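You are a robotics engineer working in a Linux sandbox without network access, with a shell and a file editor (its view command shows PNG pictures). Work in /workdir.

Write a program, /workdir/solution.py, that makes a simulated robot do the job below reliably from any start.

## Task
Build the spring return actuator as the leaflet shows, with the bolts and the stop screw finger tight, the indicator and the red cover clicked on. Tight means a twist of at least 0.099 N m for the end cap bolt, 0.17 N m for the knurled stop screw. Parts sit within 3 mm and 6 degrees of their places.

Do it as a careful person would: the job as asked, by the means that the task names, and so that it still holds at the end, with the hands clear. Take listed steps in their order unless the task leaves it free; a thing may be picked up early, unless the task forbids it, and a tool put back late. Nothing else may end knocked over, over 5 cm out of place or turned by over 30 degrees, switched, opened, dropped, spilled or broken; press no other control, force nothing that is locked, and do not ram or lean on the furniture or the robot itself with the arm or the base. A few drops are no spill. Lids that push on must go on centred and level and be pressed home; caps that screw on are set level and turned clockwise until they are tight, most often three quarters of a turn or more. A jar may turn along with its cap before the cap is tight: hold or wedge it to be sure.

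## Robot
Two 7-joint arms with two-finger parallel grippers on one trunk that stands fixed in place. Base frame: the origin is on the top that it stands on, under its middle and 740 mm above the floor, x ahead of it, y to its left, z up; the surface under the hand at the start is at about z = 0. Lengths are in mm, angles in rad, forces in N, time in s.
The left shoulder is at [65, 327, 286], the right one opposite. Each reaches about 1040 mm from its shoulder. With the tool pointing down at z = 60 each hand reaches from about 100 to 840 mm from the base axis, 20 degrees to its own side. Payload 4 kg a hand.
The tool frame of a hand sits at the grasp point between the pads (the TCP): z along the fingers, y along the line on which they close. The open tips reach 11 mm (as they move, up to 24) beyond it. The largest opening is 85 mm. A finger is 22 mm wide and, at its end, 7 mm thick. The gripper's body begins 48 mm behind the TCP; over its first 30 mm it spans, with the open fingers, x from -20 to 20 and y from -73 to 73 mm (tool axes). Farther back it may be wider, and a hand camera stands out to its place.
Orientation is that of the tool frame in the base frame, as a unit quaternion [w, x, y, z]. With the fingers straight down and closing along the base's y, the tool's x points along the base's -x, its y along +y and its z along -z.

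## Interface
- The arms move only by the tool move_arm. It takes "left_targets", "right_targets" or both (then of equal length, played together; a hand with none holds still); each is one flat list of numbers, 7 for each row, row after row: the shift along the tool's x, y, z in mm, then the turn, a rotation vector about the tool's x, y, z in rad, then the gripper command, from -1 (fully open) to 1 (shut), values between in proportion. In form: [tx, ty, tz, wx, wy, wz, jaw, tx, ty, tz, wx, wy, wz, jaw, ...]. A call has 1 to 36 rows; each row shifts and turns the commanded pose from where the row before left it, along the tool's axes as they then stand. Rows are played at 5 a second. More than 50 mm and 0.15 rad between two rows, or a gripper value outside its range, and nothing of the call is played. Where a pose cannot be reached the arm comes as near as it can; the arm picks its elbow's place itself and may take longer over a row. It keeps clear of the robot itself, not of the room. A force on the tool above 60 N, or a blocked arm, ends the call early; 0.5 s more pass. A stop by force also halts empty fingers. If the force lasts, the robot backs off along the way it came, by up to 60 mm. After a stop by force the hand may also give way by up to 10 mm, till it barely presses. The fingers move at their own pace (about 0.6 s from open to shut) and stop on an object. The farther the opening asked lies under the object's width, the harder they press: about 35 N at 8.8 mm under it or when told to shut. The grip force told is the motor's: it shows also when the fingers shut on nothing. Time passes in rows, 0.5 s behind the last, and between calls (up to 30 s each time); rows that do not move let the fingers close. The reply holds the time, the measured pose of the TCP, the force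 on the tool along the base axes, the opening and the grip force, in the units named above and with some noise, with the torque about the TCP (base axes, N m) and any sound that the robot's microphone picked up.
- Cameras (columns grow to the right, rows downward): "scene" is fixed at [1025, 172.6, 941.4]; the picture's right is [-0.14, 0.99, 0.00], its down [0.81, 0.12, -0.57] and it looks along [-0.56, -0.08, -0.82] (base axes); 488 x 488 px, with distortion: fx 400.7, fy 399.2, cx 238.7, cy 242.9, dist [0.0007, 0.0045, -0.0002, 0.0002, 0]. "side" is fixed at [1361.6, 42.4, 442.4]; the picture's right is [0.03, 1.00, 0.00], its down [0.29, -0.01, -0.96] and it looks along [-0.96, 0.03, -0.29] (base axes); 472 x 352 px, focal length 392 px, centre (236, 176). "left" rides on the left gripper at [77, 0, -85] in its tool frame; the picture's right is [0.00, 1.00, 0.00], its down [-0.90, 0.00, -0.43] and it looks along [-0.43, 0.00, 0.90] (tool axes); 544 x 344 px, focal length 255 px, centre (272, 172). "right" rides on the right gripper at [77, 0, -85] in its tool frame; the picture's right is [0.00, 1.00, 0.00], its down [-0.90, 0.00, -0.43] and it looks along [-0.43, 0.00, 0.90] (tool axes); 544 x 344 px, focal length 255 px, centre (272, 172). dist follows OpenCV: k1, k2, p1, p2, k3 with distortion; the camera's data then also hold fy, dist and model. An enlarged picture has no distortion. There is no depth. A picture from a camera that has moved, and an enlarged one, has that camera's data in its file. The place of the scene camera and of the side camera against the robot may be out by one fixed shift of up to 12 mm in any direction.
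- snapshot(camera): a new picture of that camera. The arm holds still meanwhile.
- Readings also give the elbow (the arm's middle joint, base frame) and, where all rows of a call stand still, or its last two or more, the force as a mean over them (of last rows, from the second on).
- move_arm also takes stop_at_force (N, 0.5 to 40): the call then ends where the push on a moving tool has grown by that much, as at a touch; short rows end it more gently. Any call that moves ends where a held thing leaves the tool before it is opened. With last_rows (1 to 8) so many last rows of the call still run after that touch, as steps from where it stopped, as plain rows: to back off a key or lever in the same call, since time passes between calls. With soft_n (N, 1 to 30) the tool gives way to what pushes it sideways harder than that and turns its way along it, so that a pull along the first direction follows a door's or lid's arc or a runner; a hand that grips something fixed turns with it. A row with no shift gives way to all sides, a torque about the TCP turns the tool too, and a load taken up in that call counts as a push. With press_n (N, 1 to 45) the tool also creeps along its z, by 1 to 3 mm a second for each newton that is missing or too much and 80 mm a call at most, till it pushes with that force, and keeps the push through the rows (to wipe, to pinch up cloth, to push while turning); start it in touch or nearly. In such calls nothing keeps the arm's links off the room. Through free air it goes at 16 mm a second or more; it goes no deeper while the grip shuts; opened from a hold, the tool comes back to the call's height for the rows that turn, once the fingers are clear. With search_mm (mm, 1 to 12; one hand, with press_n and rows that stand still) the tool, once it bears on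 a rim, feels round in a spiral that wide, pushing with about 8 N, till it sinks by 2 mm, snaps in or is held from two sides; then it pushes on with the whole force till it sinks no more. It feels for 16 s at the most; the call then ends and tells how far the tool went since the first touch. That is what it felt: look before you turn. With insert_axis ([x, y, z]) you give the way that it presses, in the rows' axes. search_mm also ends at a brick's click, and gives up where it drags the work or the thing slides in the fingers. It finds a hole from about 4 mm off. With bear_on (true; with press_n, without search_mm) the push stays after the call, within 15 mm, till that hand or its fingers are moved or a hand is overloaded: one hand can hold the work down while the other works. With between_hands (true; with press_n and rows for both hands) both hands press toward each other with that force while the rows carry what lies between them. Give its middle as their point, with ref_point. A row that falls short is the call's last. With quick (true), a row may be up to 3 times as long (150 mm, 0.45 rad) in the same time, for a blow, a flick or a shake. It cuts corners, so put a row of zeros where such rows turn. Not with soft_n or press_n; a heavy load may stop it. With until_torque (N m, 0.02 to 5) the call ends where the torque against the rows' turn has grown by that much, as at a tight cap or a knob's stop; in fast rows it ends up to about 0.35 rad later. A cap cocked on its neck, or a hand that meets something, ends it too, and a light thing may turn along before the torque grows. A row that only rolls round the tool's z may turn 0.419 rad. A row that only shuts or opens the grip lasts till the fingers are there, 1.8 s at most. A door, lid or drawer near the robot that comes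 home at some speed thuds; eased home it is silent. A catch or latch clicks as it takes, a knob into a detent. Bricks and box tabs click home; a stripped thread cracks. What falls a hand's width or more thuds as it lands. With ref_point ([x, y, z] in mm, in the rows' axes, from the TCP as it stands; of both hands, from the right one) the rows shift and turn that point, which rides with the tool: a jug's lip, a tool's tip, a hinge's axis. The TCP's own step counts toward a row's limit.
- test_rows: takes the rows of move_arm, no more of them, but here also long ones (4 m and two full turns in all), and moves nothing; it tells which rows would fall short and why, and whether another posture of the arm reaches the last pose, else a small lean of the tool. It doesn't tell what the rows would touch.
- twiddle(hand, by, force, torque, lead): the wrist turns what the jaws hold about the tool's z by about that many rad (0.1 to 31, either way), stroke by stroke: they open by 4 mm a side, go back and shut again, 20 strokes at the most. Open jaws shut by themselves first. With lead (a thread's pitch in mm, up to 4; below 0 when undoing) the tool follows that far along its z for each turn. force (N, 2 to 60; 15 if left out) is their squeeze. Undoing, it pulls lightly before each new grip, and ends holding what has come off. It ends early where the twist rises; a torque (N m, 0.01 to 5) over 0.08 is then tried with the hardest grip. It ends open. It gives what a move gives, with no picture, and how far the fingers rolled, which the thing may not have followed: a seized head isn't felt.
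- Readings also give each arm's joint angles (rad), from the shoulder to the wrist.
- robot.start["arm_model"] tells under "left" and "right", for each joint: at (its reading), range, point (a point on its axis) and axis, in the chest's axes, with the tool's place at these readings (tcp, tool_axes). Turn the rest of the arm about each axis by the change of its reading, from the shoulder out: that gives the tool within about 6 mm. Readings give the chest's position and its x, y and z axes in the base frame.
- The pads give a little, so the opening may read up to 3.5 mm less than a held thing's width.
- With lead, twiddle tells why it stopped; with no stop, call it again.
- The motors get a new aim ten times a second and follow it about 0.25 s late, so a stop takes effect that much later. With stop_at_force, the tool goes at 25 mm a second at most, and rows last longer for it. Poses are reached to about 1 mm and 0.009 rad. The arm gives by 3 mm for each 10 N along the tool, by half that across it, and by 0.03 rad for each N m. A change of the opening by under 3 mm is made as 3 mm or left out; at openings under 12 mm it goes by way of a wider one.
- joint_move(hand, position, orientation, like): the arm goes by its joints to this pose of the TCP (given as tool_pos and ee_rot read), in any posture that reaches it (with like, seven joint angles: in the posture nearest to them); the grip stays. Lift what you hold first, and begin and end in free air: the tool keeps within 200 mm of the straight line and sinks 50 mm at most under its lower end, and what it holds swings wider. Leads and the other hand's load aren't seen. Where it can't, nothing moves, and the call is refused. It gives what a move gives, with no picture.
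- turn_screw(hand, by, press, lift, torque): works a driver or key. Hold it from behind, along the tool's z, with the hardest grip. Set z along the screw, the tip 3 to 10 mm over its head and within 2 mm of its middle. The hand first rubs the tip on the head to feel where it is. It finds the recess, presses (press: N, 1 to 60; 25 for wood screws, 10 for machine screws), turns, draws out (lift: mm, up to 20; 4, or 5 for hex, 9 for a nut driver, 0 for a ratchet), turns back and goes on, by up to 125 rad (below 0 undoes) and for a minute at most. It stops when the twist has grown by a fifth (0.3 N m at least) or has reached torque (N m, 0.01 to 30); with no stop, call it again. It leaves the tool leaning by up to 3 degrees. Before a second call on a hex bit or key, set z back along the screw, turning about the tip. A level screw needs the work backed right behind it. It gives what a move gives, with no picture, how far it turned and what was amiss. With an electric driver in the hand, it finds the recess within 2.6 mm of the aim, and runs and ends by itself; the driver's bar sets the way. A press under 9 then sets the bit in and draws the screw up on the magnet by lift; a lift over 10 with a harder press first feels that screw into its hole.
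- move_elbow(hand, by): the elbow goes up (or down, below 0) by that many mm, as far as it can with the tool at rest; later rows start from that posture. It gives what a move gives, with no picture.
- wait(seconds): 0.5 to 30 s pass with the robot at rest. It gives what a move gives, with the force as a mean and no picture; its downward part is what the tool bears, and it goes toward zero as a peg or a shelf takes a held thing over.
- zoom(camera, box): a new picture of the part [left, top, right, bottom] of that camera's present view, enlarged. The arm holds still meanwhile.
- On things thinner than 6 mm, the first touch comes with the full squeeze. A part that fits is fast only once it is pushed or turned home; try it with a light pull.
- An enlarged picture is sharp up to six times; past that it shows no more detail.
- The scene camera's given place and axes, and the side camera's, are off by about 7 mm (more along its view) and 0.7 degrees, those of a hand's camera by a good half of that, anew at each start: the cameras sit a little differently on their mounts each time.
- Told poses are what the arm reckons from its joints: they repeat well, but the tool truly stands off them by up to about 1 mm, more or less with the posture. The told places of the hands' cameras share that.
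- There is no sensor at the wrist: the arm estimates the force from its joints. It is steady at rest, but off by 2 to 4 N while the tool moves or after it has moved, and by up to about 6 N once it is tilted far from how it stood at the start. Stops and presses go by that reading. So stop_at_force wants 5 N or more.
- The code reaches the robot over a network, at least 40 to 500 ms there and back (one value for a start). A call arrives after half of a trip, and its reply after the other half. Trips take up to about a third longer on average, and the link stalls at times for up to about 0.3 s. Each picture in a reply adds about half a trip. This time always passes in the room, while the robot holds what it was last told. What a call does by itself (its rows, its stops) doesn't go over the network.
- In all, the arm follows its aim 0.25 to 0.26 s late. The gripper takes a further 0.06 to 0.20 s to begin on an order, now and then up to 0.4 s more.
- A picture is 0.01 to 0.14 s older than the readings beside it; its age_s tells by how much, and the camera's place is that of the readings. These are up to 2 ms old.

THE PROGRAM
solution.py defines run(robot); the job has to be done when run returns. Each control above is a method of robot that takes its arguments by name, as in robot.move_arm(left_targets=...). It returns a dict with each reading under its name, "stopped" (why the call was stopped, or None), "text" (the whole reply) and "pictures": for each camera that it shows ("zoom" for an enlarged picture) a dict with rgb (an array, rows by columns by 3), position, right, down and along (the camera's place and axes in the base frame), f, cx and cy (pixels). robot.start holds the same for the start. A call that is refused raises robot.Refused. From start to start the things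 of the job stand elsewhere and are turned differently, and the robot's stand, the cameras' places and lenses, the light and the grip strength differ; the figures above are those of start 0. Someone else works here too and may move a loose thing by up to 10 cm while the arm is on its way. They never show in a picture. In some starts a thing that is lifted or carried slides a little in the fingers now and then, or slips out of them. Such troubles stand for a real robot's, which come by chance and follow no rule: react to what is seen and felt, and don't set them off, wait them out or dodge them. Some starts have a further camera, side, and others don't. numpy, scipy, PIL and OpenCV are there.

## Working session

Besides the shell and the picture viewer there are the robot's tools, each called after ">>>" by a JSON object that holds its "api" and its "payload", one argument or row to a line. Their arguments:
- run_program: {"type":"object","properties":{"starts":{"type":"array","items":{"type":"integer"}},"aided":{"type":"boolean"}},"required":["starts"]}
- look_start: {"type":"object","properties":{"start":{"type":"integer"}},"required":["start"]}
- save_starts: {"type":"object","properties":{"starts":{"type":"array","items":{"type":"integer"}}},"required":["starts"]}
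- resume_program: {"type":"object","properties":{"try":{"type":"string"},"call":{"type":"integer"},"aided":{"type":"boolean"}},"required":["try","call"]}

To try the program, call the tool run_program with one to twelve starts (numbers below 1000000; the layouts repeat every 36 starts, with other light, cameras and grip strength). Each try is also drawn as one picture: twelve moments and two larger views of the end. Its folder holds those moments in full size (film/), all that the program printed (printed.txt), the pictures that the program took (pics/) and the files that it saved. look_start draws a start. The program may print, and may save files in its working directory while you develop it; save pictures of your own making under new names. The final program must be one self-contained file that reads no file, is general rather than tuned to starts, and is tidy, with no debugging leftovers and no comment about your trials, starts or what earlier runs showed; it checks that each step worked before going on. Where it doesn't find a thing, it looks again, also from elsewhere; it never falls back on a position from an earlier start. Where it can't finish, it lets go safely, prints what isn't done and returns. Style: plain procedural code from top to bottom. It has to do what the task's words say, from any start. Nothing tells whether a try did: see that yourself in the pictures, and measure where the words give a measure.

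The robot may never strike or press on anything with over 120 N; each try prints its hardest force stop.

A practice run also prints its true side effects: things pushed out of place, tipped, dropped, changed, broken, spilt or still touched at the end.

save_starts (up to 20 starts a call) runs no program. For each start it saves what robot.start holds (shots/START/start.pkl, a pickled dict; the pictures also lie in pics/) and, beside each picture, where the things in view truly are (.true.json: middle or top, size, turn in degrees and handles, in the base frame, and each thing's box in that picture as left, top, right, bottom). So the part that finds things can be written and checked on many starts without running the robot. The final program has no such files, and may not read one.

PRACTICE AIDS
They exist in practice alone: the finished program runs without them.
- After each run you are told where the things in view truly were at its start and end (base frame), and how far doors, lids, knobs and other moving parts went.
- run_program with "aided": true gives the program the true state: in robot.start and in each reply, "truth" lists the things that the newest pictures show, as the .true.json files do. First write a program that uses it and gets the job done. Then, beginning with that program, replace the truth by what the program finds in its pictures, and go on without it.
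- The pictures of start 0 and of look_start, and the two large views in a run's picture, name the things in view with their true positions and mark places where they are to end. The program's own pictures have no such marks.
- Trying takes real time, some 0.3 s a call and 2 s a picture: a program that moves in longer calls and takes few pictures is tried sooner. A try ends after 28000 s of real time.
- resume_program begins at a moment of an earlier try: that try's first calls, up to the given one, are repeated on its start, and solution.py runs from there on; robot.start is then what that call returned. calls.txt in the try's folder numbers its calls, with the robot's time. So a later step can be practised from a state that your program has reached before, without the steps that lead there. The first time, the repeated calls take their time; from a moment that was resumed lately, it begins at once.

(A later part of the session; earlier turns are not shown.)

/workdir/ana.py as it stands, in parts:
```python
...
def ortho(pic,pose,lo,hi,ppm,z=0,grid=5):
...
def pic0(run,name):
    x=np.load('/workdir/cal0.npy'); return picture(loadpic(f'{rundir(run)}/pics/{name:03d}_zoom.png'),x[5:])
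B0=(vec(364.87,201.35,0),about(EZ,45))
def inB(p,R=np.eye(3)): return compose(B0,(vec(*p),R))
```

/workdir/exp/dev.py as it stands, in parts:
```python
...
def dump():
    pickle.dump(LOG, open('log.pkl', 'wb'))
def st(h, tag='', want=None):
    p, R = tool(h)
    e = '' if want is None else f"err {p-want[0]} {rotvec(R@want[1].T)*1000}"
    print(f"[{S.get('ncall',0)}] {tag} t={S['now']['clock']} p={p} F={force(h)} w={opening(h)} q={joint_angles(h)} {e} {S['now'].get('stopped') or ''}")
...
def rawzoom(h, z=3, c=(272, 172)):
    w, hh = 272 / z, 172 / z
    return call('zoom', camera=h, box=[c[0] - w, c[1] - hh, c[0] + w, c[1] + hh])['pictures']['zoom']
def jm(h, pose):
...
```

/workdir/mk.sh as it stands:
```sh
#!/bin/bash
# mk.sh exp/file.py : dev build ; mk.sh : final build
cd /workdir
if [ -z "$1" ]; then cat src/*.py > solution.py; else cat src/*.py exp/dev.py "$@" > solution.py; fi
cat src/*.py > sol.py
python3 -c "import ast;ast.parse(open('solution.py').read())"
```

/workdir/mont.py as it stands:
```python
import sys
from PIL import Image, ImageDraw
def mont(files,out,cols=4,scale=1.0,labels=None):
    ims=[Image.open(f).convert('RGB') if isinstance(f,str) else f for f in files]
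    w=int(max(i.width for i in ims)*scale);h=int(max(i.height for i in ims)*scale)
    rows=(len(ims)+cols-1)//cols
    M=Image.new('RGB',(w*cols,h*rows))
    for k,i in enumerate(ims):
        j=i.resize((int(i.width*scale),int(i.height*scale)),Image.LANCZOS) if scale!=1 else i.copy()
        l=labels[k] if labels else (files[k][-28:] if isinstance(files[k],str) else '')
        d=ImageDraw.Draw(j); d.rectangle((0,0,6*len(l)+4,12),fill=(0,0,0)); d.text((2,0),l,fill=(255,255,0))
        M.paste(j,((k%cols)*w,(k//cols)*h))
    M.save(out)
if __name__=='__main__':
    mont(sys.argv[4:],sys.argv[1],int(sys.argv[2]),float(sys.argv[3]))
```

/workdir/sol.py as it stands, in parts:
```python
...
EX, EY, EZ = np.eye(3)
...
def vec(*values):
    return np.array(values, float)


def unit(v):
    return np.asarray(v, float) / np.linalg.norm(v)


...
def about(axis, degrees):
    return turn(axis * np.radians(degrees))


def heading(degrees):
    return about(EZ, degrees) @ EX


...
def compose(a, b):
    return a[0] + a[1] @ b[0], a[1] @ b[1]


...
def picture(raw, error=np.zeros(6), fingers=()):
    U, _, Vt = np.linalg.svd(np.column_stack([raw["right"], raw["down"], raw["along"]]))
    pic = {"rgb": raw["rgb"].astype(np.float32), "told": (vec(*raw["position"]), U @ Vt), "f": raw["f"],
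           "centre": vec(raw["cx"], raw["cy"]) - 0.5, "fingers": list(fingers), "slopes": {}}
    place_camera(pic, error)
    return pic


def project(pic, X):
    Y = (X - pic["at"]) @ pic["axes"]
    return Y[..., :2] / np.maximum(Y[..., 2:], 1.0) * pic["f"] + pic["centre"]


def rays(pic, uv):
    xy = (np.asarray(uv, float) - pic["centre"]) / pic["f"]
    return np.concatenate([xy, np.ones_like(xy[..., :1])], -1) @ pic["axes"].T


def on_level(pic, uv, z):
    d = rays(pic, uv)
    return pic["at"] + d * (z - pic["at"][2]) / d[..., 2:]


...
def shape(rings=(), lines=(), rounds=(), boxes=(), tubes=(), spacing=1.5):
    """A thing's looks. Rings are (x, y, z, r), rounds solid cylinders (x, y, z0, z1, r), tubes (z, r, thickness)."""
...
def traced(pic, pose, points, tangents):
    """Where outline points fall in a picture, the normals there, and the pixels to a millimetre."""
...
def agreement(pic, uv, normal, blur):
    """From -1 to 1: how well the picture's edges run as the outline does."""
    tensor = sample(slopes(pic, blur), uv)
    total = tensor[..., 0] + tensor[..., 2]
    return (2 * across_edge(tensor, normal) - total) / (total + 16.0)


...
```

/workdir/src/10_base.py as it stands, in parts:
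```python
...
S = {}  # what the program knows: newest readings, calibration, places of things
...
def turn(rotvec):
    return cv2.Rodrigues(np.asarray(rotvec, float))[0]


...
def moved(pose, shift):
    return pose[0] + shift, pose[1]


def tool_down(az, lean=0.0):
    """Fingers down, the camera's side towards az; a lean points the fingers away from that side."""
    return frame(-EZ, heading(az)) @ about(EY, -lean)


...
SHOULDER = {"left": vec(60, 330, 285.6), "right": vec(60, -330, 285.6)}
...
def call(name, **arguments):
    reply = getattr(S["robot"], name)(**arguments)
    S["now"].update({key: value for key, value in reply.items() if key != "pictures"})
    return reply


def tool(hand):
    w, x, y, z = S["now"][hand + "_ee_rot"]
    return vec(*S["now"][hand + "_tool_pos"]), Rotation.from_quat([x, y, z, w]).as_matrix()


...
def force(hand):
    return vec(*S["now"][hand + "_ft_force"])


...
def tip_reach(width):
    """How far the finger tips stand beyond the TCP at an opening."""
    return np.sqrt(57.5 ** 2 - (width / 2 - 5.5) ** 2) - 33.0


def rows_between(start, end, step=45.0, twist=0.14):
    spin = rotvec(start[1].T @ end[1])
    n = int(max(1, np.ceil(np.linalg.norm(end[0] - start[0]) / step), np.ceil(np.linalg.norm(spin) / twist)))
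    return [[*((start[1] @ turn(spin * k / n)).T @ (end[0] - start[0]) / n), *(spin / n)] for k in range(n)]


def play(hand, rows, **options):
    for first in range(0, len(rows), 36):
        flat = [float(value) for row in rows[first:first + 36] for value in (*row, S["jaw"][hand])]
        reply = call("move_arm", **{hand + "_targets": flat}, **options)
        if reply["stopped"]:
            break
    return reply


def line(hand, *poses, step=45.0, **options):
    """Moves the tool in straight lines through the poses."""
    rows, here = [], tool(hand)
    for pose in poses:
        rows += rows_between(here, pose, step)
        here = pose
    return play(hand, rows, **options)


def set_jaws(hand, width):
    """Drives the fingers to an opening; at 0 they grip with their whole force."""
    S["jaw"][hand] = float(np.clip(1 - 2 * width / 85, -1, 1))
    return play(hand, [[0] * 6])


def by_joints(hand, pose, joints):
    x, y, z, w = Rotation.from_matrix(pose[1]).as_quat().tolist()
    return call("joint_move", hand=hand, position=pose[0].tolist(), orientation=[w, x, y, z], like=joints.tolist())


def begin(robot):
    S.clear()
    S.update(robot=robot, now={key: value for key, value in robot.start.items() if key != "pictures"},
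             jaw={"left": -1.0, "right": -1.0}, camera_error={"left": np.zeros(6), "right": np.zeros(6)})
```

>>> {"api": "run_program", "payload": {
  "starts": [0]
}}

```text
start 0: the program ran to its end; ended at 78 s after 33 calls; force stops 0; side effects: none; picture: runs/007_start0/film.png
truly, at the start (base frame, mm): actuator pinion middle [573.0, 219.0, 19.0], turned 45.0 degrees; pinion bush middle [610.0, 264.0, 23.0], turned 45.0 degrees; thrust collar middle [651.0, 297.0, 21.0], turned 45.0 degrees; actuator piston middle [334.0, 34.0, 51.0], turned 74.0 degrees; return spring middle [358.0, -152.0, 19.0], turned 172.0 degrees; return spring middle [182.0, 138.0, 19.0], turned 29.0 degrees; return spring middle [211.0, 93.0, 19.0], turned 28.0 degrees; return spring middle [381.0, -96.0, 19.0], turned 130.0 degrees; return spring middle [442.0, 43.0, 19.0], turned 138.0 degrees; return spring middle [274.0, -160.0, 19.0], turned -136.0 degrees; end cap seal middle [138.0, 4.0, 17.0], turned 45.0 degrees; actuator end cap middle [497.0, 115.0, 26.0], turned -38.0 degrees; sealing washer middle [518.0, 331.0, 16.0], turned 45.0 degrees; indicator cap middle [689.0, 335.0, 25.0], turned 45.0 degrees; end cap bolt middle [430.0, 345.0, 34.0], turned 45.0 degrees; end cap bolt middle [462.0, 378.0, 34.0], turned 45.0 degrees
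truly, at the end (base frame, mm): actuator pinion middle [573.0, 219.0, 19.0], turned 45.0 degrees; pinion bush middle [610.0, 264.0, 23.0], turned 45.0 degrees; thrust collar middle [651.0, 297.0, 21.0], turned 45.0 degrees; actuator piston middle [334.0, 34.0, 51.0], turned 74.0 degrees; return spring middle [358.0, -152.0, 19.0], turned 172.0 degrees; return spring middle [182.0, 138.0, 19.0], turned 29.0 degrees; return spring middle [211.0, 93.0, 19.0], turned 28.0 degrees; return spring middle [381.0, -96.0, 19.0], turned 130.0 degrees; return spring middle [442.0, 43.0, 19.0], turned 138.0 degrees; return spring middle [274.0, -160.0, 19.0], turned -136.0 degrees; end cap seal middle [138.0, 4.0, 17.0], turned 45.0 degrees; actuator end cap middle [497.0, 115.0, 26.0], turned -38.0 degrees; sealing washer middle [518.0, 331.0, 16.0], turned 45.0 degrees; indicator cap middle [689.0, 335.0, 25.0], turned 45.0 degrees; end cap bolt middle [430.0, 345.0, 34.0], turned 45.0 degrees; end cap bolt middle [462.0, 378.0, 34.0], turned 45.0 degrees
  1.1 ] err [-0.19  0.79  0.08] [2.88 3.43 1.87] 
unreachable [706.12 103.88 110.59]
[4]  t=15.5 p=[657.4 428.1 130.8] F=[ 0.1  0.2 -0.6] w=85.2 q=[-0.38  0.74 -0.04  1.45 -0.51  0.83  1.47] err [ 0.11  0.39 -0.52] [0.17 1.98 0.89] 
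unreachable [722.62 397.49 127.8 ]
[6]  t=23.6 p=[700.6 461.7 151.7] F=[ 0.5  1.1 -1.1] w=85.2 q=[-0.27  1.07  0.03  0.59 -0.17  1.58 -0.93] err [-0.17 -0.35 -0.51] [-1.44 -2.17 -4.83] 
[8]  t=32.1 p=[473.8 138.2 126.4] F=[ 0.3 -1.3 -1.5] w=85.2 q=[ 0.68  0.43  0.5   2.18 -1.2   0.46  1.61] err [-0.29  0.29  0.08] [-4.19  1.67  0.26] 
unreachable [559.94  52.06 123.48]
[10]  t=36.6 p=[311.2  56.6 176.5] F=[-0.7  0.8 -2.5] w=85.2 q=[ 2.05  0.34  1.51  2.39 -1.02  0.48  1.04] err [-0.09 -0.11  0.18] [-1.    1.99 -3.87] 
unreachable [415.02 -47.02 143.66]
[12]  t=42.4 p=[441.7  73.6 143.2] F=[-2.1  0.5 -0.3] w=85.2 q=[ 0.32  0.91 -0.    1.22 -0.41  1.6  -0.56] err [ 0.03  0.41 -0.46] [-0.06 -0.08 -2.65] 
[14]  t=44.7 p=[414.  114.3 213.1] F=[-0.7 -0.4 -2.5] w=85.2 q=[ 0.33  0.45  0.02  1.66 -0.34  1.22 -0.95] err [0.07 0.37 0.57] [-0.3   3.16 -0.23] 
[16]  t=50.0 p=[313.  -85.9 179.2] F=[-0.4 -0.7 -0.6] w=85.2 q=[ 1.18  0.86 -0.02  1.08  0.28  1.66  0.5 ] err [0.22 0.43 0.01] [ 3.36 -2.19  1.01] 
unreachable [ 438.24 -153.24  115.9 ]
[18]  t=55.5 p=[358.1 -73.2 151.6] F=[ 0.7  1.2 -2.4] w=85.2 q=[ 0.6   0.47 -0.52  2.01  0.9   0.43 -1.02] err [-0.19  0.09  0.28] [ 3.08 -3.45 -1.58] 
[20]  t=58.3 p=[227.7 -18.  231.4] F=[ 0.7 -0.9 -2. ] w=85.2 q=[ 1.23  0.05 -0.05  2.19  0.39  0.55 -0.8 ] err [-0.25 -0.05  0.09] [ 2.37  1.06 -0.51] 
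[22]  t=61.4 p=[149.4   3.8 142.2] F=[ 1.2 -0.8 -0.3] w=85.2 q=[ 1.36  0.3  -0.02  2.12  0.14  0.71 -1.49] err [ 0.09 -0.2   0.21] [ 4.   -0.76  0.17] 
[24]  t=65.3 p=[217.6 -25.1 146.8] F=[-0.5  1.3 -0.8] w=85.2 q=[ 0.98  0.57 -0.01  1.7  -0.22  1.16 -0.52] err [ 0.21 -0.2   0.29] [-2.93 -1.56 -1.53] 
[26]  t=69.4 p=[518.6 321.  135.7] F=[-0.7 -0.7 -0.9] w=85.2 q=[0.21 0.83 0.01 1.28 0.27 1.47 0.5 ] err [-0.64  0.24 -0.2 ] [-2.5  -1.64  1.87] 
[28]  t=71.7 p=[580.3 267.8 103.9] F=[-0.6  0.1 -1.4] w=85.2 q=[0.29 1.12 0.03 0.81 0.26 1.75 0.49] err [-0.64 -0.26 -0.58] [ 1.78 -0.28 -0.61] 
[30]  t=75.1 p=[438.7 311.7 372. ] F=[-0.5 -0.4 -0.4] w=85.2 q=[ 0.12  0.26 -0.02  1.36  0.11  1.66  0.66] err [ 0.01  0.39 -0.41] [-2.23  2.02 -1.45] 
[32]  t=77.6 p=[565.3 399.6 421.4] F=[-1.1 -0.3 -0.6] w=85.2 q=[-0.13  0.51  0.02  0.8  -0.01  1.83  0.32] err [ 0.07 -0.08 -0.63] [ 2.34  3.81 -1.72] 
58.44536566734314
```

```bash
cd /workdir; python3 mont.py v/a.png 4 0.9 runs/007_start0/pics/*zoom.png
```

```text
(no output)
```

View /workdir/v/a.png

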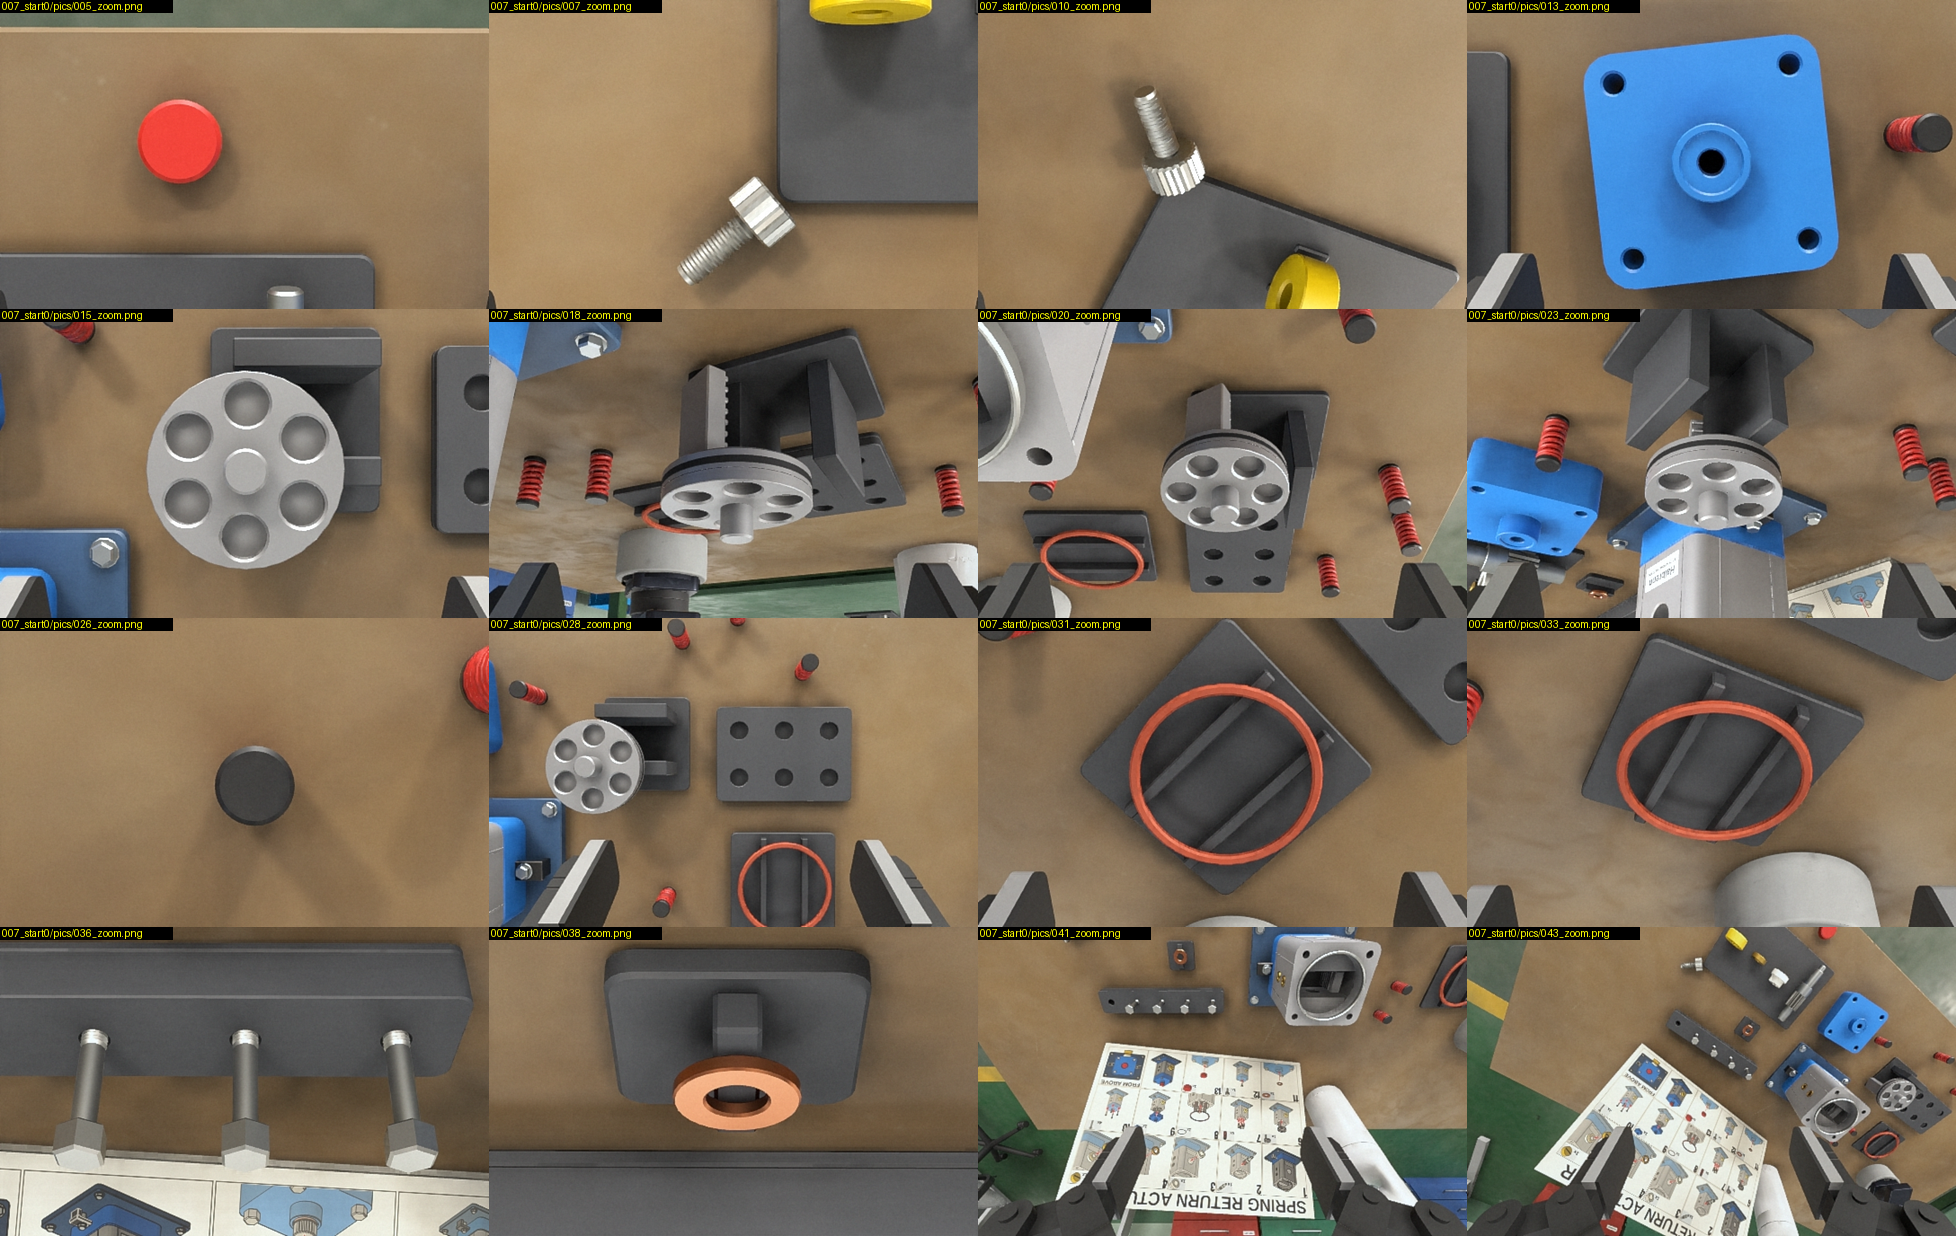

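```bash
cd /workdir; cat >> ana.py <<'E'
def tri(pics,uvs):
    A=np.zeros((3,3)); b=np.zeros(3)
    for p,uv in zip(pics,uvs):
        d=unit(rays(p,uv)); M=np.eye(3)-np.outer(d,d); A+=M; b+=M@p['at']
    X=np.linalg.solve(A,b); return X
def toB(X): return (np.asarray(X)-B0[0])@B0[1]
E
python3 - <<'E'
from ana import *
P={k:pic0(7,k) for k in (5,7,10,13,15,18,20,23,26,28,31,33,36,38,41,43)}
def m(k,x,y):
    i=list(P).index(k); return vec(x-489*(i%4),y-309*(i//4))/0.9
def T(name,*o):
    X=tri([P[k] for k,_,_ in o],[m(*a) for a in o]); print(name,X,'B',toB(X),[np.round(project(P[a[0]],X)-m(*a),1) for a in o]); return X
boss=T('boss top',(15,245,471),(18,737,538),(20,1226,515),(23,1713,521))
T('pocket',(15,248,403),(23,1720,469)) 
T('screw tip',(7,688,275),(10,1144,93))
for k,pts,z in ((28,[(717,708),(852,708),(851,800),(716,800),(739,730),(829,730),(739,777)],10),(28,[(731,833),(835,833),(690,698),(690,790),(608,698)],6),(41,[(1108,1044),(1297,1063),(1099,989),(1224,989),(1224,1015)],0),(43,[(1642,1044),(1767,1141),(1490,1068),(1516,946)],0)):
    print(k,[toB(on_level(P[k],m(k,*q),z)).round() for q in pts])
T('leaf top',(41,1060,1205),(43,1535,1168))
T('holder wall',(15,381,338),(28,668,704))
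T('holder wall2',(15,234,338),(28,595,704),(23,1627,447))
T('holder wall3',(15,381,365),(23,1709,376))
print('cover',on_level(P[5],m(5,180,141),15),'cap',on_level(P[13],m(13,1711,162),51),'spring',on_level(P[26],m(26,255,785),38),'ring',on_level(P[31],m(31,1226,775),17))
I=np.eye(3)
cov=on_level(P[5],m(5,180,141),15); cap=on_level(P[13],m(13,1711,162),51)
ims=[ortho(P[15],(boss-vec(0,0,16),about(EZ,45)),(-40,-40),(40,40),6),ortho(P[13],(cap,about(EZ,52)),(-20,-20),(20,20),12,grid=2.5),ortho(P[13],(cap-vec(0,0,15),about(EZ,52)),(-52,-52),(52,52),4.6),ortho(P[5],(cov,I),(-20,-20),(20,20),12,grid=2.5),
 ortho(P[7],(on_level(P[7],m(7,762,212),10),about(EZ,95)),(-15,-30),(45,30),8,grid=2.5),ortho(P[31],(on_level(P[31],m(31,1226,775),17),about(EZ,45)),(-50,-50),(50,50),4.8),
 ortho(pic0(5,14),inB((200,-17,17)),(-20,-20),(20,20),12,grid=2.5),ortho(pic0(5,21),inB((194,55,64)),(-20,-20),(20,20),12,grid=2.5)]
mont(ims,'v/a.png',4)
E
```

```text
boss top [334.5   33.49  89.83] B [-140.17  -97.22   89.83] [array([1.7, 0.6]), array([0.7, 0.3]), array([-0.7, -1. ]), array([-0.9,  0.6])]
pocket [339.96  16.19  68.75] B [-148.54 -113.31   68.75] [array([22.2, 27.9]), array([-26.1,   2.2])]
screw tip [664.28 443.44   8.57] B [382.9  -40.53   8.57] [array([-0.2, -0.4]), array([-0.4,  0. ])]
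28 [array([-235., -154.,   10.]), array([-366., -154.,   10.]), array([-366.,  -65.,   10.]), array([-234.,  -65.,   10.]), array([-256., -133.,   10.]), array([-344., -133.,   10.]), array([-257.,  -87.,   10.])]
28 [array([-249.,  -32.,    6.]), array([-351.,  -32.,    6.]), array([-208., -164.,    6.]), array([-208.,  -74.,    6.]), array([-128., -164.,    6.])]
41 [array([374., 150.,   0.]), array([-37., 197.,   0.]), array([358.,  38.,   0.]), array([128.,  38.,   0.]), array([128.,  87.,   0.])]
43 [array([374., 147.,   0.]), array([-44., 196.,   0.]), array([646., 410.,   0.]), array([662., 113.,   0.])]
leaf top [427.12 696.54 255.99] B [394.16 306.14 255.99] [array([-0.1, -2. ]), array([-0.9,  2.1])]
holder wall [332.86 -43.28  53.31] B [-195.61 -150.35   53.31] [array([-0. ,  1.6]), array([-0.1, -0.8])]
holder wall2 [373.7   -0.04  60.68] B [-136.16 -148.65   60.68] [array([2.1, 2.4]), array([-1.1, -0.6]), array([-0.9, -0.6])]
holder wall3 [324.87 -35.91  52.9 ] B [-196.05 -139.49   52.9 ] [array([0.9, 1.3]), array([-1.4, -0. ])]
cover [675.36 166.18  15.  ] cap [497.84 115.43  51.  ] spring [380.91 -97.03  38.  ] ring [140.82   3.39  17.  ]
```

View /workdir/v/a.png

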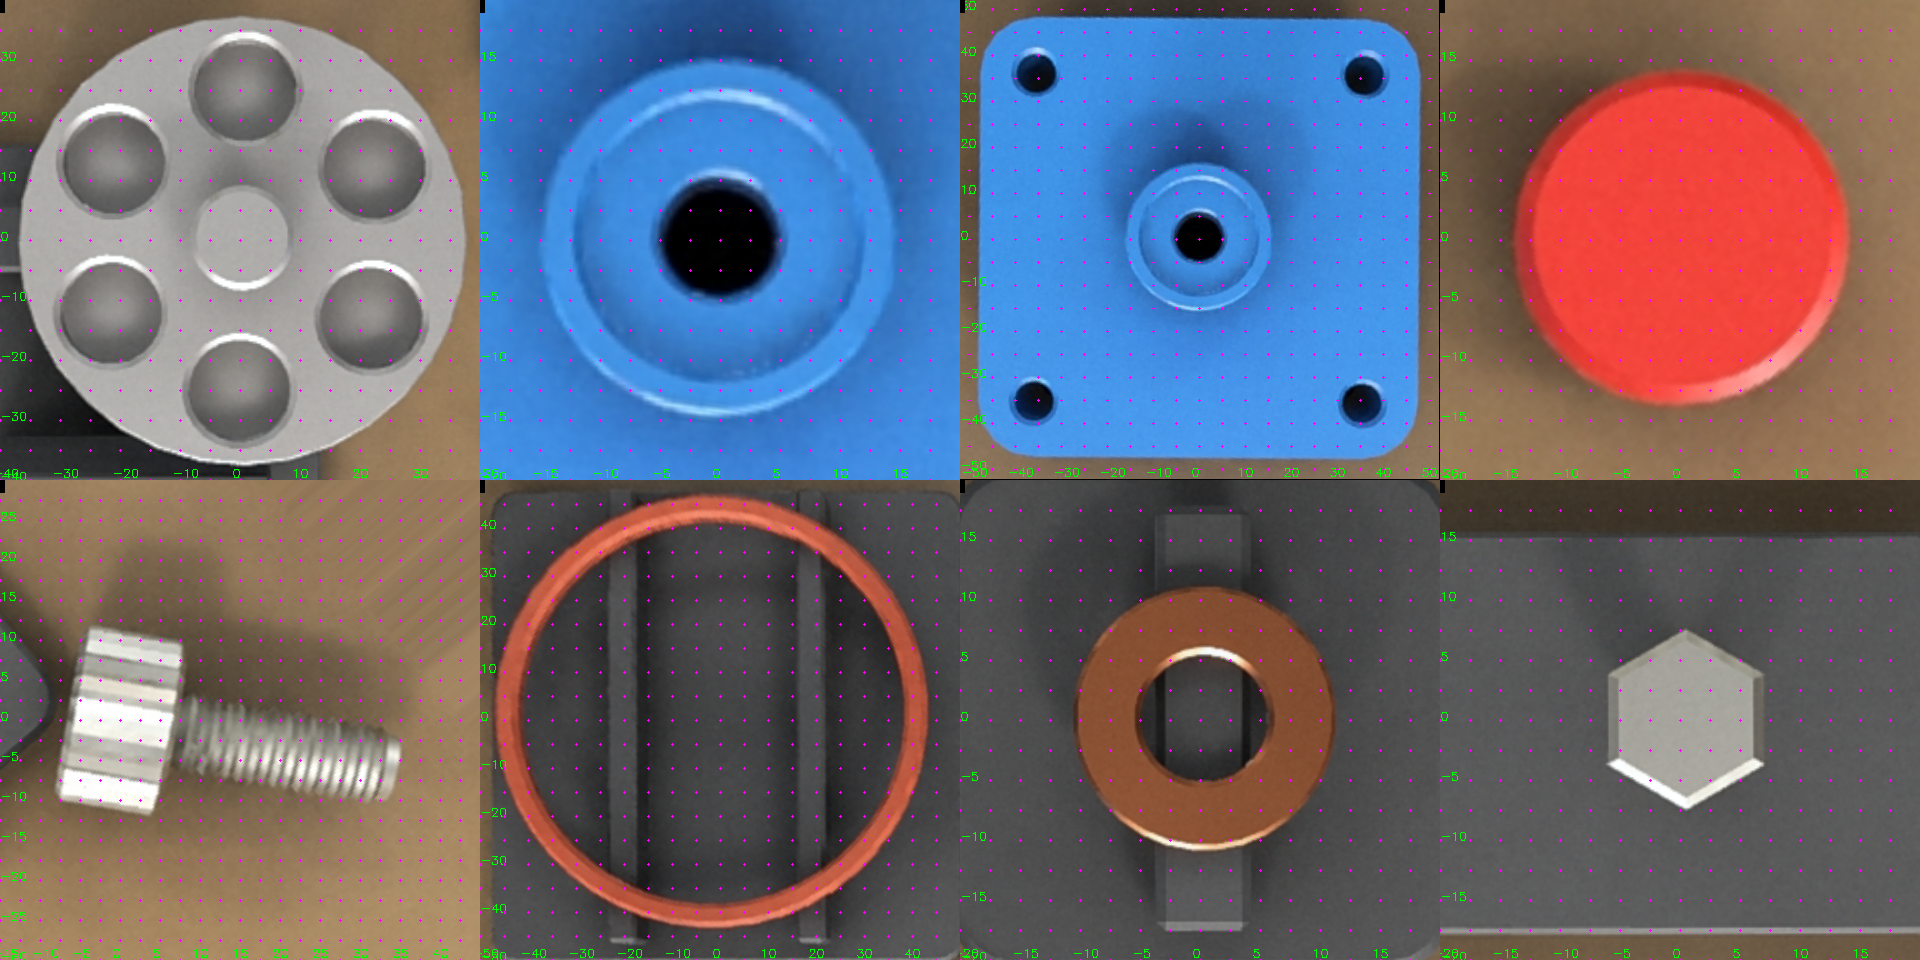

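```bash
cd /workdir
cat >> ana.py <<'E'
def rzmap(pics,c,rs,zs,form=None,pose=None):
    a=np.linspace(0,2*np.pi,72,endpoint=False); out=np.zeros((len(zs),len(rs)))
    T=np.column_stack([-np.sin(a),np.cos(a),0*a])
    for i,z in enumerate(zs):
        X=np.stack([c[0]+rs[:,None]*np.cos(a),c[1]+rs[:,None]*np.sin(a),np.full((len(rs),72),z)],-1).reshape(-1,3)
        for p in pics:
            uv,n,_=traced(p,(np.zeros(3),np.eye(3)),X,np.tile(T,(len(rs),1)))
            out[i]+=np.maximum(agreement(p,uv,n,1),0).reshape(len(rs),72).mean(1)/len(pics)
    mx=ndimage.maximum_filter(out,(9,5)); pk=sorted([(round(out[i,j],2),round(float(rs[j]),1),round(float(zs[i]),1)) for i,j in zip(*np.nonzero(out==mx))],reverse=True)
    return [tuple(map(float,p)) for p in pk[:10]]
E
python3 - <<'E'
from ana import *
pp=[pic0(7,k) for k in (15,18,20,23)]+[pic0(5,k) for k in (39,41,46)]
print('piston',rzmap(pp,(334.5,33.5),np.arange(4,40,.2),np.arange(45,96,.25)))
print('pocket',rzmap(pp,vec(334.5,33.5,0)+25*heading(74.3),np.arange(7,11,.2),np.arange(55,85,.25)))
cp=[pic0(7,13),pic0(5,24),pic0(5,26),pic0(4,6),pic0(4,8)]
print('cap',rzmap(cp[:3],(497.8,115.4),np.arange(4,17,.2),np.arange(28,56,.25)))
print('caphole',rzmap(cp[:3],vec(497.8,115.4,0)+50.9*heading(52+45-0.2),np.arange(3,7,.2),np.arange(28,45,.25)))
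bp=[pic0(4,k) for k in (3,6,8,10,13,15,17)]
print('body',rzmap(bp,(364.87,201.35),np.arange(34,43,.2),np.arange(115,160,.25)))
print('washer',rzmap([pic0(5,14),pic0(5,17),pic0(7,38)],inB((200.5,-17,0))[0],np.arange(4,12,.1),np.arange(10,22,.2)))
print('ring',rzmap([pic0(7,31),pic0(7,33)],(140.6,3.6),np.arange(38,47,.1),np.arange(10,22,.2)))
pb=(vec(334.5,33.5,0),about(EZ,45-1))
Fv=np.column_stack([EX,EZ,-EY])
def pl(p,P,lo,hi,ppm,**k):
    n=p['at']-P; n[2]=0; n=unit(n); return ortho(p,(P,np.column_stack([np.cross(EZ,n),EZ,n])),lo,hi,ppm,**k)
ims=[ortho(pp[1],compose(pb,(vec(0,0,0),about(EZ,90)@Fv)),(-45,0),(45,100),5,z=29),ortho(pp[1],compose(pb,(vec(0,-13,0),Fv)),(-45,0),(45,100),5),
 pl(pic0(7,36),inB((194.3,55,0))[0],(-20,15),(20,70),9,grid=2.5),pl(pic0(7,18),vec(211,93,0),(-20,-5),(20,50),9,grid=2.5)]
mont(ims,'v/a.png',4)
E
```

```text
piston [(0.9, 37.0, 74.8), (0.62, 38.2, 68.0), (0.61, 7.8, 90.2), (0.58, 38.6, 65.0), (0.44, 36.4, 66.0), (0.41, 36.2, 63.0), (0.41, 8.0, 75.2), (0.39, 36.2, 59.2), (0.38, 36.8, 60.0), (0.36, 34.4, 90.5)]
pocket [(0.78, 8.6, 74.0), (0.38, 8.6, 82.8), (0.3, 10.0, 63.5), (0.29, 8.8, 63.0), (0.28, 8.2, 58.8), (0.25, 7.2, 55.2), (0.22, 10.8, 57.5), (0.2, 10.8, 80.5)]
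cap [(0.95, 5.0, 49.5), (0.79, 14.8, 51.0), (0.75, 5.0, 41.5), (0.75, 5.0, 36.8), (0.74, 5.6, 39.5), (0.69, 15.2, 46.0), (0.69, 4.6, 55.8), (0.68, 5.4, 28.2), (0.66, 15.8, 38.0), (0.65, 14.6, 55.0)]
caphole [(0.95, 4.2, 34.8), (0.55, 3.2, 28.0)]
body [(0.93, 37.4, 154.0), (0.8, 38.8, 147.8), (0.68, 37.4, 133.8), (0.67, 36.6, 139.0), (0.6, 39.8, 140.8), (0.6, 36.0, 146.8), (0.55, 39.0, 125.5), (0.54, 35.2, 151.8), (0.54, 34.6, 153.8), (0.52, 40.4, 121.5)]
washer [(0.82, 5.4, 15.8), (0.81, 10.9, 16.0), (0.48, 10.9, 13.4), (0.47, 5.4, 12.8), (0.45, 5.2, 18.8), (0.42, 5.6, 10.0), (0.38, 10.8, 19.0), (0.38, 4.0, 14.2), (0.37, 10.7, 20.4), (0.35, 11.3, 10.0)]
ring [(0.79, 39.5, 18.8), (0.77, 42.8, 14.0), (0.72, 44.2, 20.4), (0.63, 43.4, 21.8), (0.59, 41.9, 21.0), (0.29, 38.0, 10.2)]
```

View /workdir/v/a.png

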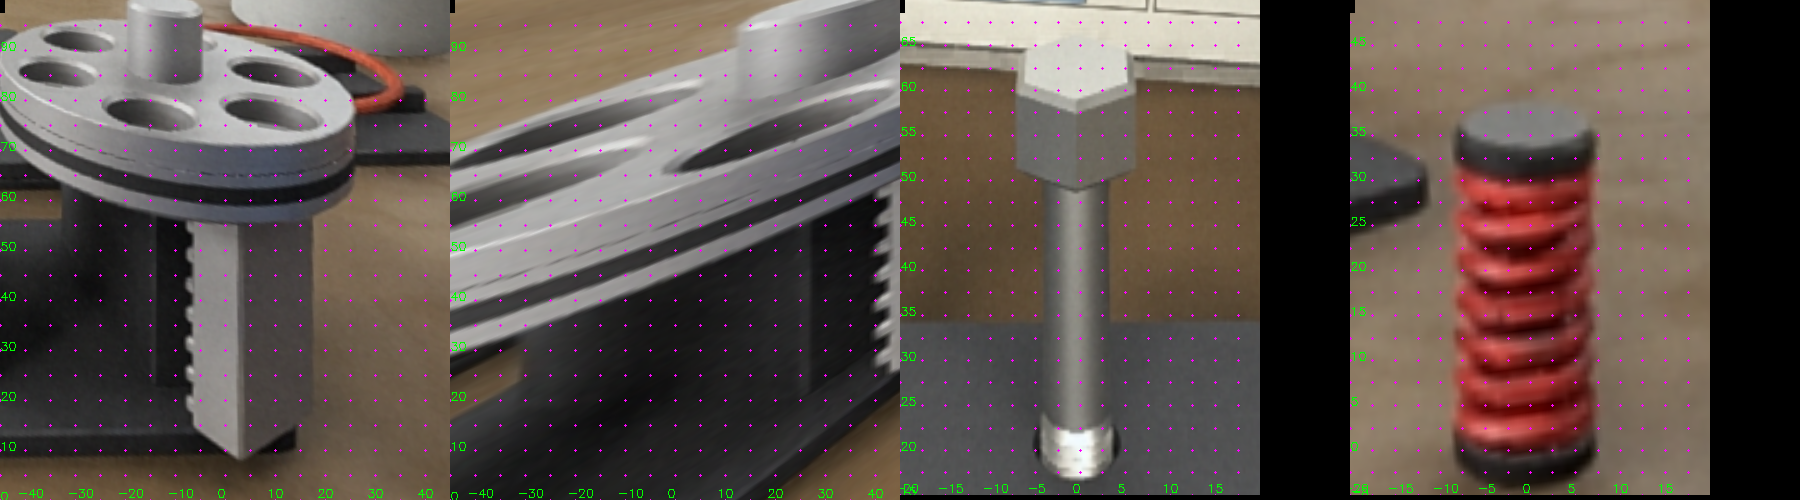

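```bash
cd /workdir
python3 - <<'E'
import re
s=open('src/10_base.py').read()
a=s.index('def play('); b=s.index('def set_jaws')
s=s[:a]+'''def play(hand, rows, **options):
    """Plays rows, and keeps track of the commanded pose."""
    for first in range(0, len(rows), 36):
        some = rows[first:first + 36]
        flat = [float(value) for row in some for value in (*row, S["jaw"][hand])]
        reply = call("move_arm", **{hand + "_targets": flat}, **options)
        for row in some:
            S["aim"][hand] = compose(S["aim"][hand], (vec(*row[:3]), turn(row[3:])))
        if reply["stopped"] or "press_n" in options or "soft_n" in options:
            S["aim"][hand] = tool(hand)
        if reply["stopped"]:
            break
    return reply


def line(hand, *poses, step=45.0, **options):
    """Moves the tool in straight lines through the poses."""
    rows, here = [], S["aim"][hand]
    for pose in poses:
        rows += rows_between(here, pose, step)
        here = pose
    return play(hand, rows, **options)


'''+s[b:]
s=s.replace('''    return call("joint_move", hand=hand, position=pose[0].tolist(), orientation=[w, x, y, z], like=joints.tolist())
''','''    reply = call("joint_move", hand=hand, position=pose[0].tolist(), orientation=[w, x, y, z], like=joints.tolist())
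    S["aim"][hand] = tool(hand) if reply["stopped"] else pose
    return reply
''')
s=s.replace('''"right": np.zeros(6)})
''','''"right": np.zeros(6)})
    S["aim"] = {hand: tool(hand) for hand in SHOULDER}
''')
open('src/10_base.py','w').write(s)
E
cat >> exp/dev.py <<'E'
def side(P, z=6, cam='side'):
    raw = S['start_pics'][cam]; uv = project(picture(raw), np.asarray(P, float)); h, w = raw['rgb'].shape[:2]
    return call('zoom', camera=cam, box=[uv[0]-w/2/z, uv[1]-h/2/z, uv[0]+w/2/z, uv[1]+h/2/z])['pictures']['zoom']
def extra(r):
    t = [l for l in r['text'].split('\n') if not l.startswith(('left_', 'right_', 'chest', 'clock', 'left joints', 'right joints'))]
    if t: print('    >>', ' | '.join(t))
E
cat > exp/e3.py <<'E'
B0=(vec(364.87,201.35,-1),about(EZ,45))
def b(*p): return B0[0]+B0[1]@vec(*p)
def toB(p): return (p-B0[0])@B0[1]
V=B0[1][:,1]
def run(robot):
    begin(robot); S['start_pics']=robot.start['pictures']; t0=time.time()
    jm('right',(vec(350,-380,330),tool_down(0))); h='left'
    for name,P,wd,lean,gv,v0,v1 in (('pinion',b(160,-135,19),17.6,20,-33,-115,-30),('bush',b(218,-129,23),33.4,20,-12,-92,-47.5),('collar',b(270,-135,20.7),29.4,15,-6,-85,-62.5),('indicator',b(324,-135,24.7),37.4,10,-3,-89,-75)):
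        R=tool_down(315,lean); depth=tip_reach(wd)-(9 if name!='pinion' else 8)
        off=V*gv-R[:,2]*depth
        if name in('bush','collar'): off=off+R[:,0]*0
        G=(P+off,R)
        jm(h,moved(G,EZ*110)); set_jaws(h,wd+14)
        r=line(h,moved(G,EZ*25),G,step=25); st(h,name+' down',G)
        r=set_jaws(h,0); st(h,'grip'); extra(r); print(S['now']['left_finger_force'])
        line(h,moved(G,EZ*60)); st(h,'lift'); rawzoom(h,2,(272,200))
        T=lambda v:(b(0,v,100)+off,R)
        line(h,moved(G,EZ*90),T(v0-15),T(v0)); st(h,'before',T(v0)); rawzoom(h,2,(272,200)); side(b(0,-70,100))
        for v in np.linspace(v0,v1,int((v1-v0)/(10 if name=='pinion' else 6))+2)[1:]:
            r=line(h,T(v),step=4,stop_at_force=15); print('   ',round(v,1),toB(tool(h)[0]-off),force(h)@B0[1],r['stopped']); extra(r)
            if r['stopped']: break
        if name!='pinion':
            r=play(h,[[0]*6]*8,press_n=25 if name!='indicator' else 40,insert_axis=(R.T@V).tolist(),search_mm=3); print('   press',toB(tool(h)[0]-off),force(h)@B0[1],r['stopped']); extra(r)
        side(b(0,-70,100))
        set_jaws(h,wd+12); st(h,'open')
        line(h,moved(S['aim'][h],-V*30+EZ*0),moved(S['aim'][h],-V*50+EZ*30)); rawzoom(h,3,(272,200))
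        if name=='pinion':
            set_jaws(h,0); Q=lambda v:(b(0,v-11,100)-R[:,2]*17,R)
            line(h,moved(Q(-105),EZ*30),Q(-100)); 
            r=line(h,Q(-70),step=4,stop_at_force=12); print('  push',toB(tool(h)[0]-Q(0)[0]+b(0,0,0)),force(h)@B0[1],r['stopped']); extra(r); side(b(0,-70,100))
            line(h,Q(-110),moved(Q(-110),EZ*40))
    print(time.time()-t0); dump()
E
./mk.sh exp/e3.py
```

```text
(no output)
```

>>> {"api": "run_program", "payload": {
  "starts": [0]
}}

```text
start 0: the program ran to its end; ended at 133 s after 85 calls; force stops 0; side effects: none; picture: runs/008_start0/film.png
truly, at the start (base frame, mm): actuator pinion middle [573.0, 219.0, 19.0], turned 45.0 degrees; pinion bush middle [610.0, 264.0, 23.0], turned 45.0 degrees; thrust collar middle [651.0, 297.0, 21.0], turned 45.0 degrees; actuator piston middle [334.0, 34.0, 51.0], turned 74.0 degrees; return spring middle [358.0, -152.0, 19.0], turned 172.0 degrees; return spring middle [182.0, 138.0, 19.0], turned 29.0 degrees; return spring middle [211.0, 93.0, 19.0], turned 28.0 degrees; return spring middle [381.0, -96.0, 19.0], turned 130.0 degrees; return spring middle [442.0, 43.0, 19.0], turned 138.0 degrees; return spring middle [274.0, -160.0, 19.0], turned -136.0 degrees; end cap seal middle [138.0, 4.0, 17.0], turned 45.0 degrees; actuator end cap middle [497.0, 115.0, 26.0], turned -38.0 degrees; sealing washer middle [518.0, 331.0, 16.0], turned 45.0 degrees; indicator cap middle [689.0, 335.0, 25.0], turned 45.0 degrees; end cap bolt middle [430.0, 345.0, 34.0], turned 45.0 degrees; end cap bolt middle [462.0, 378.0, 34.0], turned 45.0 degrees
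truly, at the end (base frame, mm): actuator pinion middle [375.0, 191.0, 100.0], turned 45.0 degrees; pinion bush middle [397.0, 168.0, 100.0], turned 45.0 degrees; thrust collar middle [408.0, 157.0, 99.0], turned 45.0 degrees; actuator piston middle [334.0, 34.0, 51.0], turned 74.0 degrees; return spring middle [358.0, -152.0, 19.0], turned 172.0 degrees; return spring middle [182.0, 138.0, 19.0], turned 29.0 degrees; return spring middle [211.0, 93.0, 19.0], turned 28.0 degrees; return spring middle [381.0, -96.0, 19.0], turned 130.0 degrees; return spring middle [442.0, 43.0, 19.0], turned 138.0 degrees; return spring middle [274.0, -160.0, 19.0], turned -136.0 degrees; end cap seal middle [138.0, 4.0, 17.0], turned 45.0 degrees; actuator end cap middle [497.0, 115.0, 26.0], turned -38.0 degrees; sealing washer middle [518.0, 331.0, 16.0], turned 45.0 degrees; indicator cap middle [416.0, 149.0, 100.0], turned 45.0 degrees; end cap bolt middle [430.0, 345.0, 34.0], turned 45.0 degrees; end cap bolt middle [462.0, 378.0, 34.0], turned 45.0 degrees
n t=82.1 p=[657.8 289.3  34.3] F=[-0.8 -0.5  1.2] w=45.1 q=[ 0.14  1.12 -0.01  0.9   0.17  1.33  0.58] err [-0.39 -0.57  0.34] [-0.5  -1.07 -1.13] 
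[54] grip t=83.9 p=[657.9 289.6  34.7] F=[-0.4 -0.1  0.7] w=29.3 q=[ 0.14  1.12 -0.01  0.91  0.17  1.33  0.58]  
34.9
[55] lift t=85.0 p=[657.9 289.9  93.5] F=[-0.2 -0.1 -1.4] w=29.3 q=[ 0.14  1.05 -0.02  0.86  0.17  1.45  0.6 ]  
[57] before t=87.9 p=[431.6 134.  113.4] F=[ 0.7  0.2 -0.6] w=29.3 q=[ 0.48  0.67 -0.08  1.62  0.12  1.11  0.17] err [-0.32 -0.3   0.14] [-0.5  -1.07 -1.13] 
    -79.4 [  0.2  -79.83 100.84] [-1.2  -1.34 -1.  ] None
    -73.8 [ -0.16 -73.96 100.14] [-0.14 -1.13 -2.3 ] None
    -68.1 [ -0.08 -68.23 100.64] [-1.27 -1.13 -1.9 ] None
    -62.5 [ -0.65 -65.97 100.64] [-0.07 -6.01 -2.2 ] None
   press [  0.13 -61.94 102.04] [-1.48 -1.63 -2.3 ] stopped in row 8 (left hand): it sank and bears again, or is held from two sides; the commanded pose is now the measured one
    >> the left tool went since the first touch: [-2.3, 3.4, 1.6] | stopped in row 8 (left hand): it sank and bears again, or is held from two sides; the commanded pose is now the measured one
[66] open t=102.5 p=[415.7 150.8 115.3] F=[-0.8 -0.2 -1. ] w=41.3 q=[ 0.43  0.56 -0.1   1.81  0.11  0.93  0.2 ]  
[71] indicator down t=109.8 p=[693.2 331.7  38. ] F=[0.8 1.1 0.5] w=51.1 q=[ 0.05  1.14 -0.01  0.83  0.13  1.31  0.69] err [-0.07  0.54  0.55] [ 0.85 -1.41  0.  ] 
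[72] grip t=111.1 p=[692.7 331.6  37.5] F=[ 0.7  0.3 -0.9] w=37.7 q=[ 0.05  1.14 -0.01  0.83  0.13  1.31  0.69]  
34.8
[73] lift t=112.3 p=[693.3 331.5  97.8] F=[-1.3  0.7 -2.3] w=37.7 q=[ 0.05  1.07 -0.01  0.77  0.13  1.43  0.7 ]  
[75] before t=115.4 p=[431.5 134.5 112.4] F=[-0.1 -0.3 -0.4] w=37.7 q=[ 0.47  0.61 -0.07  1.71  0.1   0.99  0.19] err [-0.14 -0.08 -0.35] [-0.22  1.19  0.23] 
    -84.3 [ -0.01 -83.87  99.85] [ 0.42 -0.57 -1.6 ] None
    -79.7 [  0.13 -79.63  99.85] [-0.35 -0.92 -2.  ] None
    -75.0 [ -0.3  -76.37 100.05] [ 0.85 -3.82 -3.1 ] None
   press [ -1.07 -73.33 100.55] [ 0.21 -1.2  -2.9 ] stopped in row 8 (left hand): it sank and bears again, or is held from two sides; the commanded pose is now the measured one
    >> the left tool went since the first touch: [-2.5, 1.5, 0.5] | heard: snap | stopped in row 8 (left hand): it sank and bears again, or is held from two sides; the commanded pose is now the measured one
[83] open t=131.4 p=[420.1 144.8 114.5] F=[-0.5 -1.  -2.1] w=49.7 q=[ 0.42  0.55 -0.09  1.82  0.09  0.88  0.23]  
191.69158291816711
```

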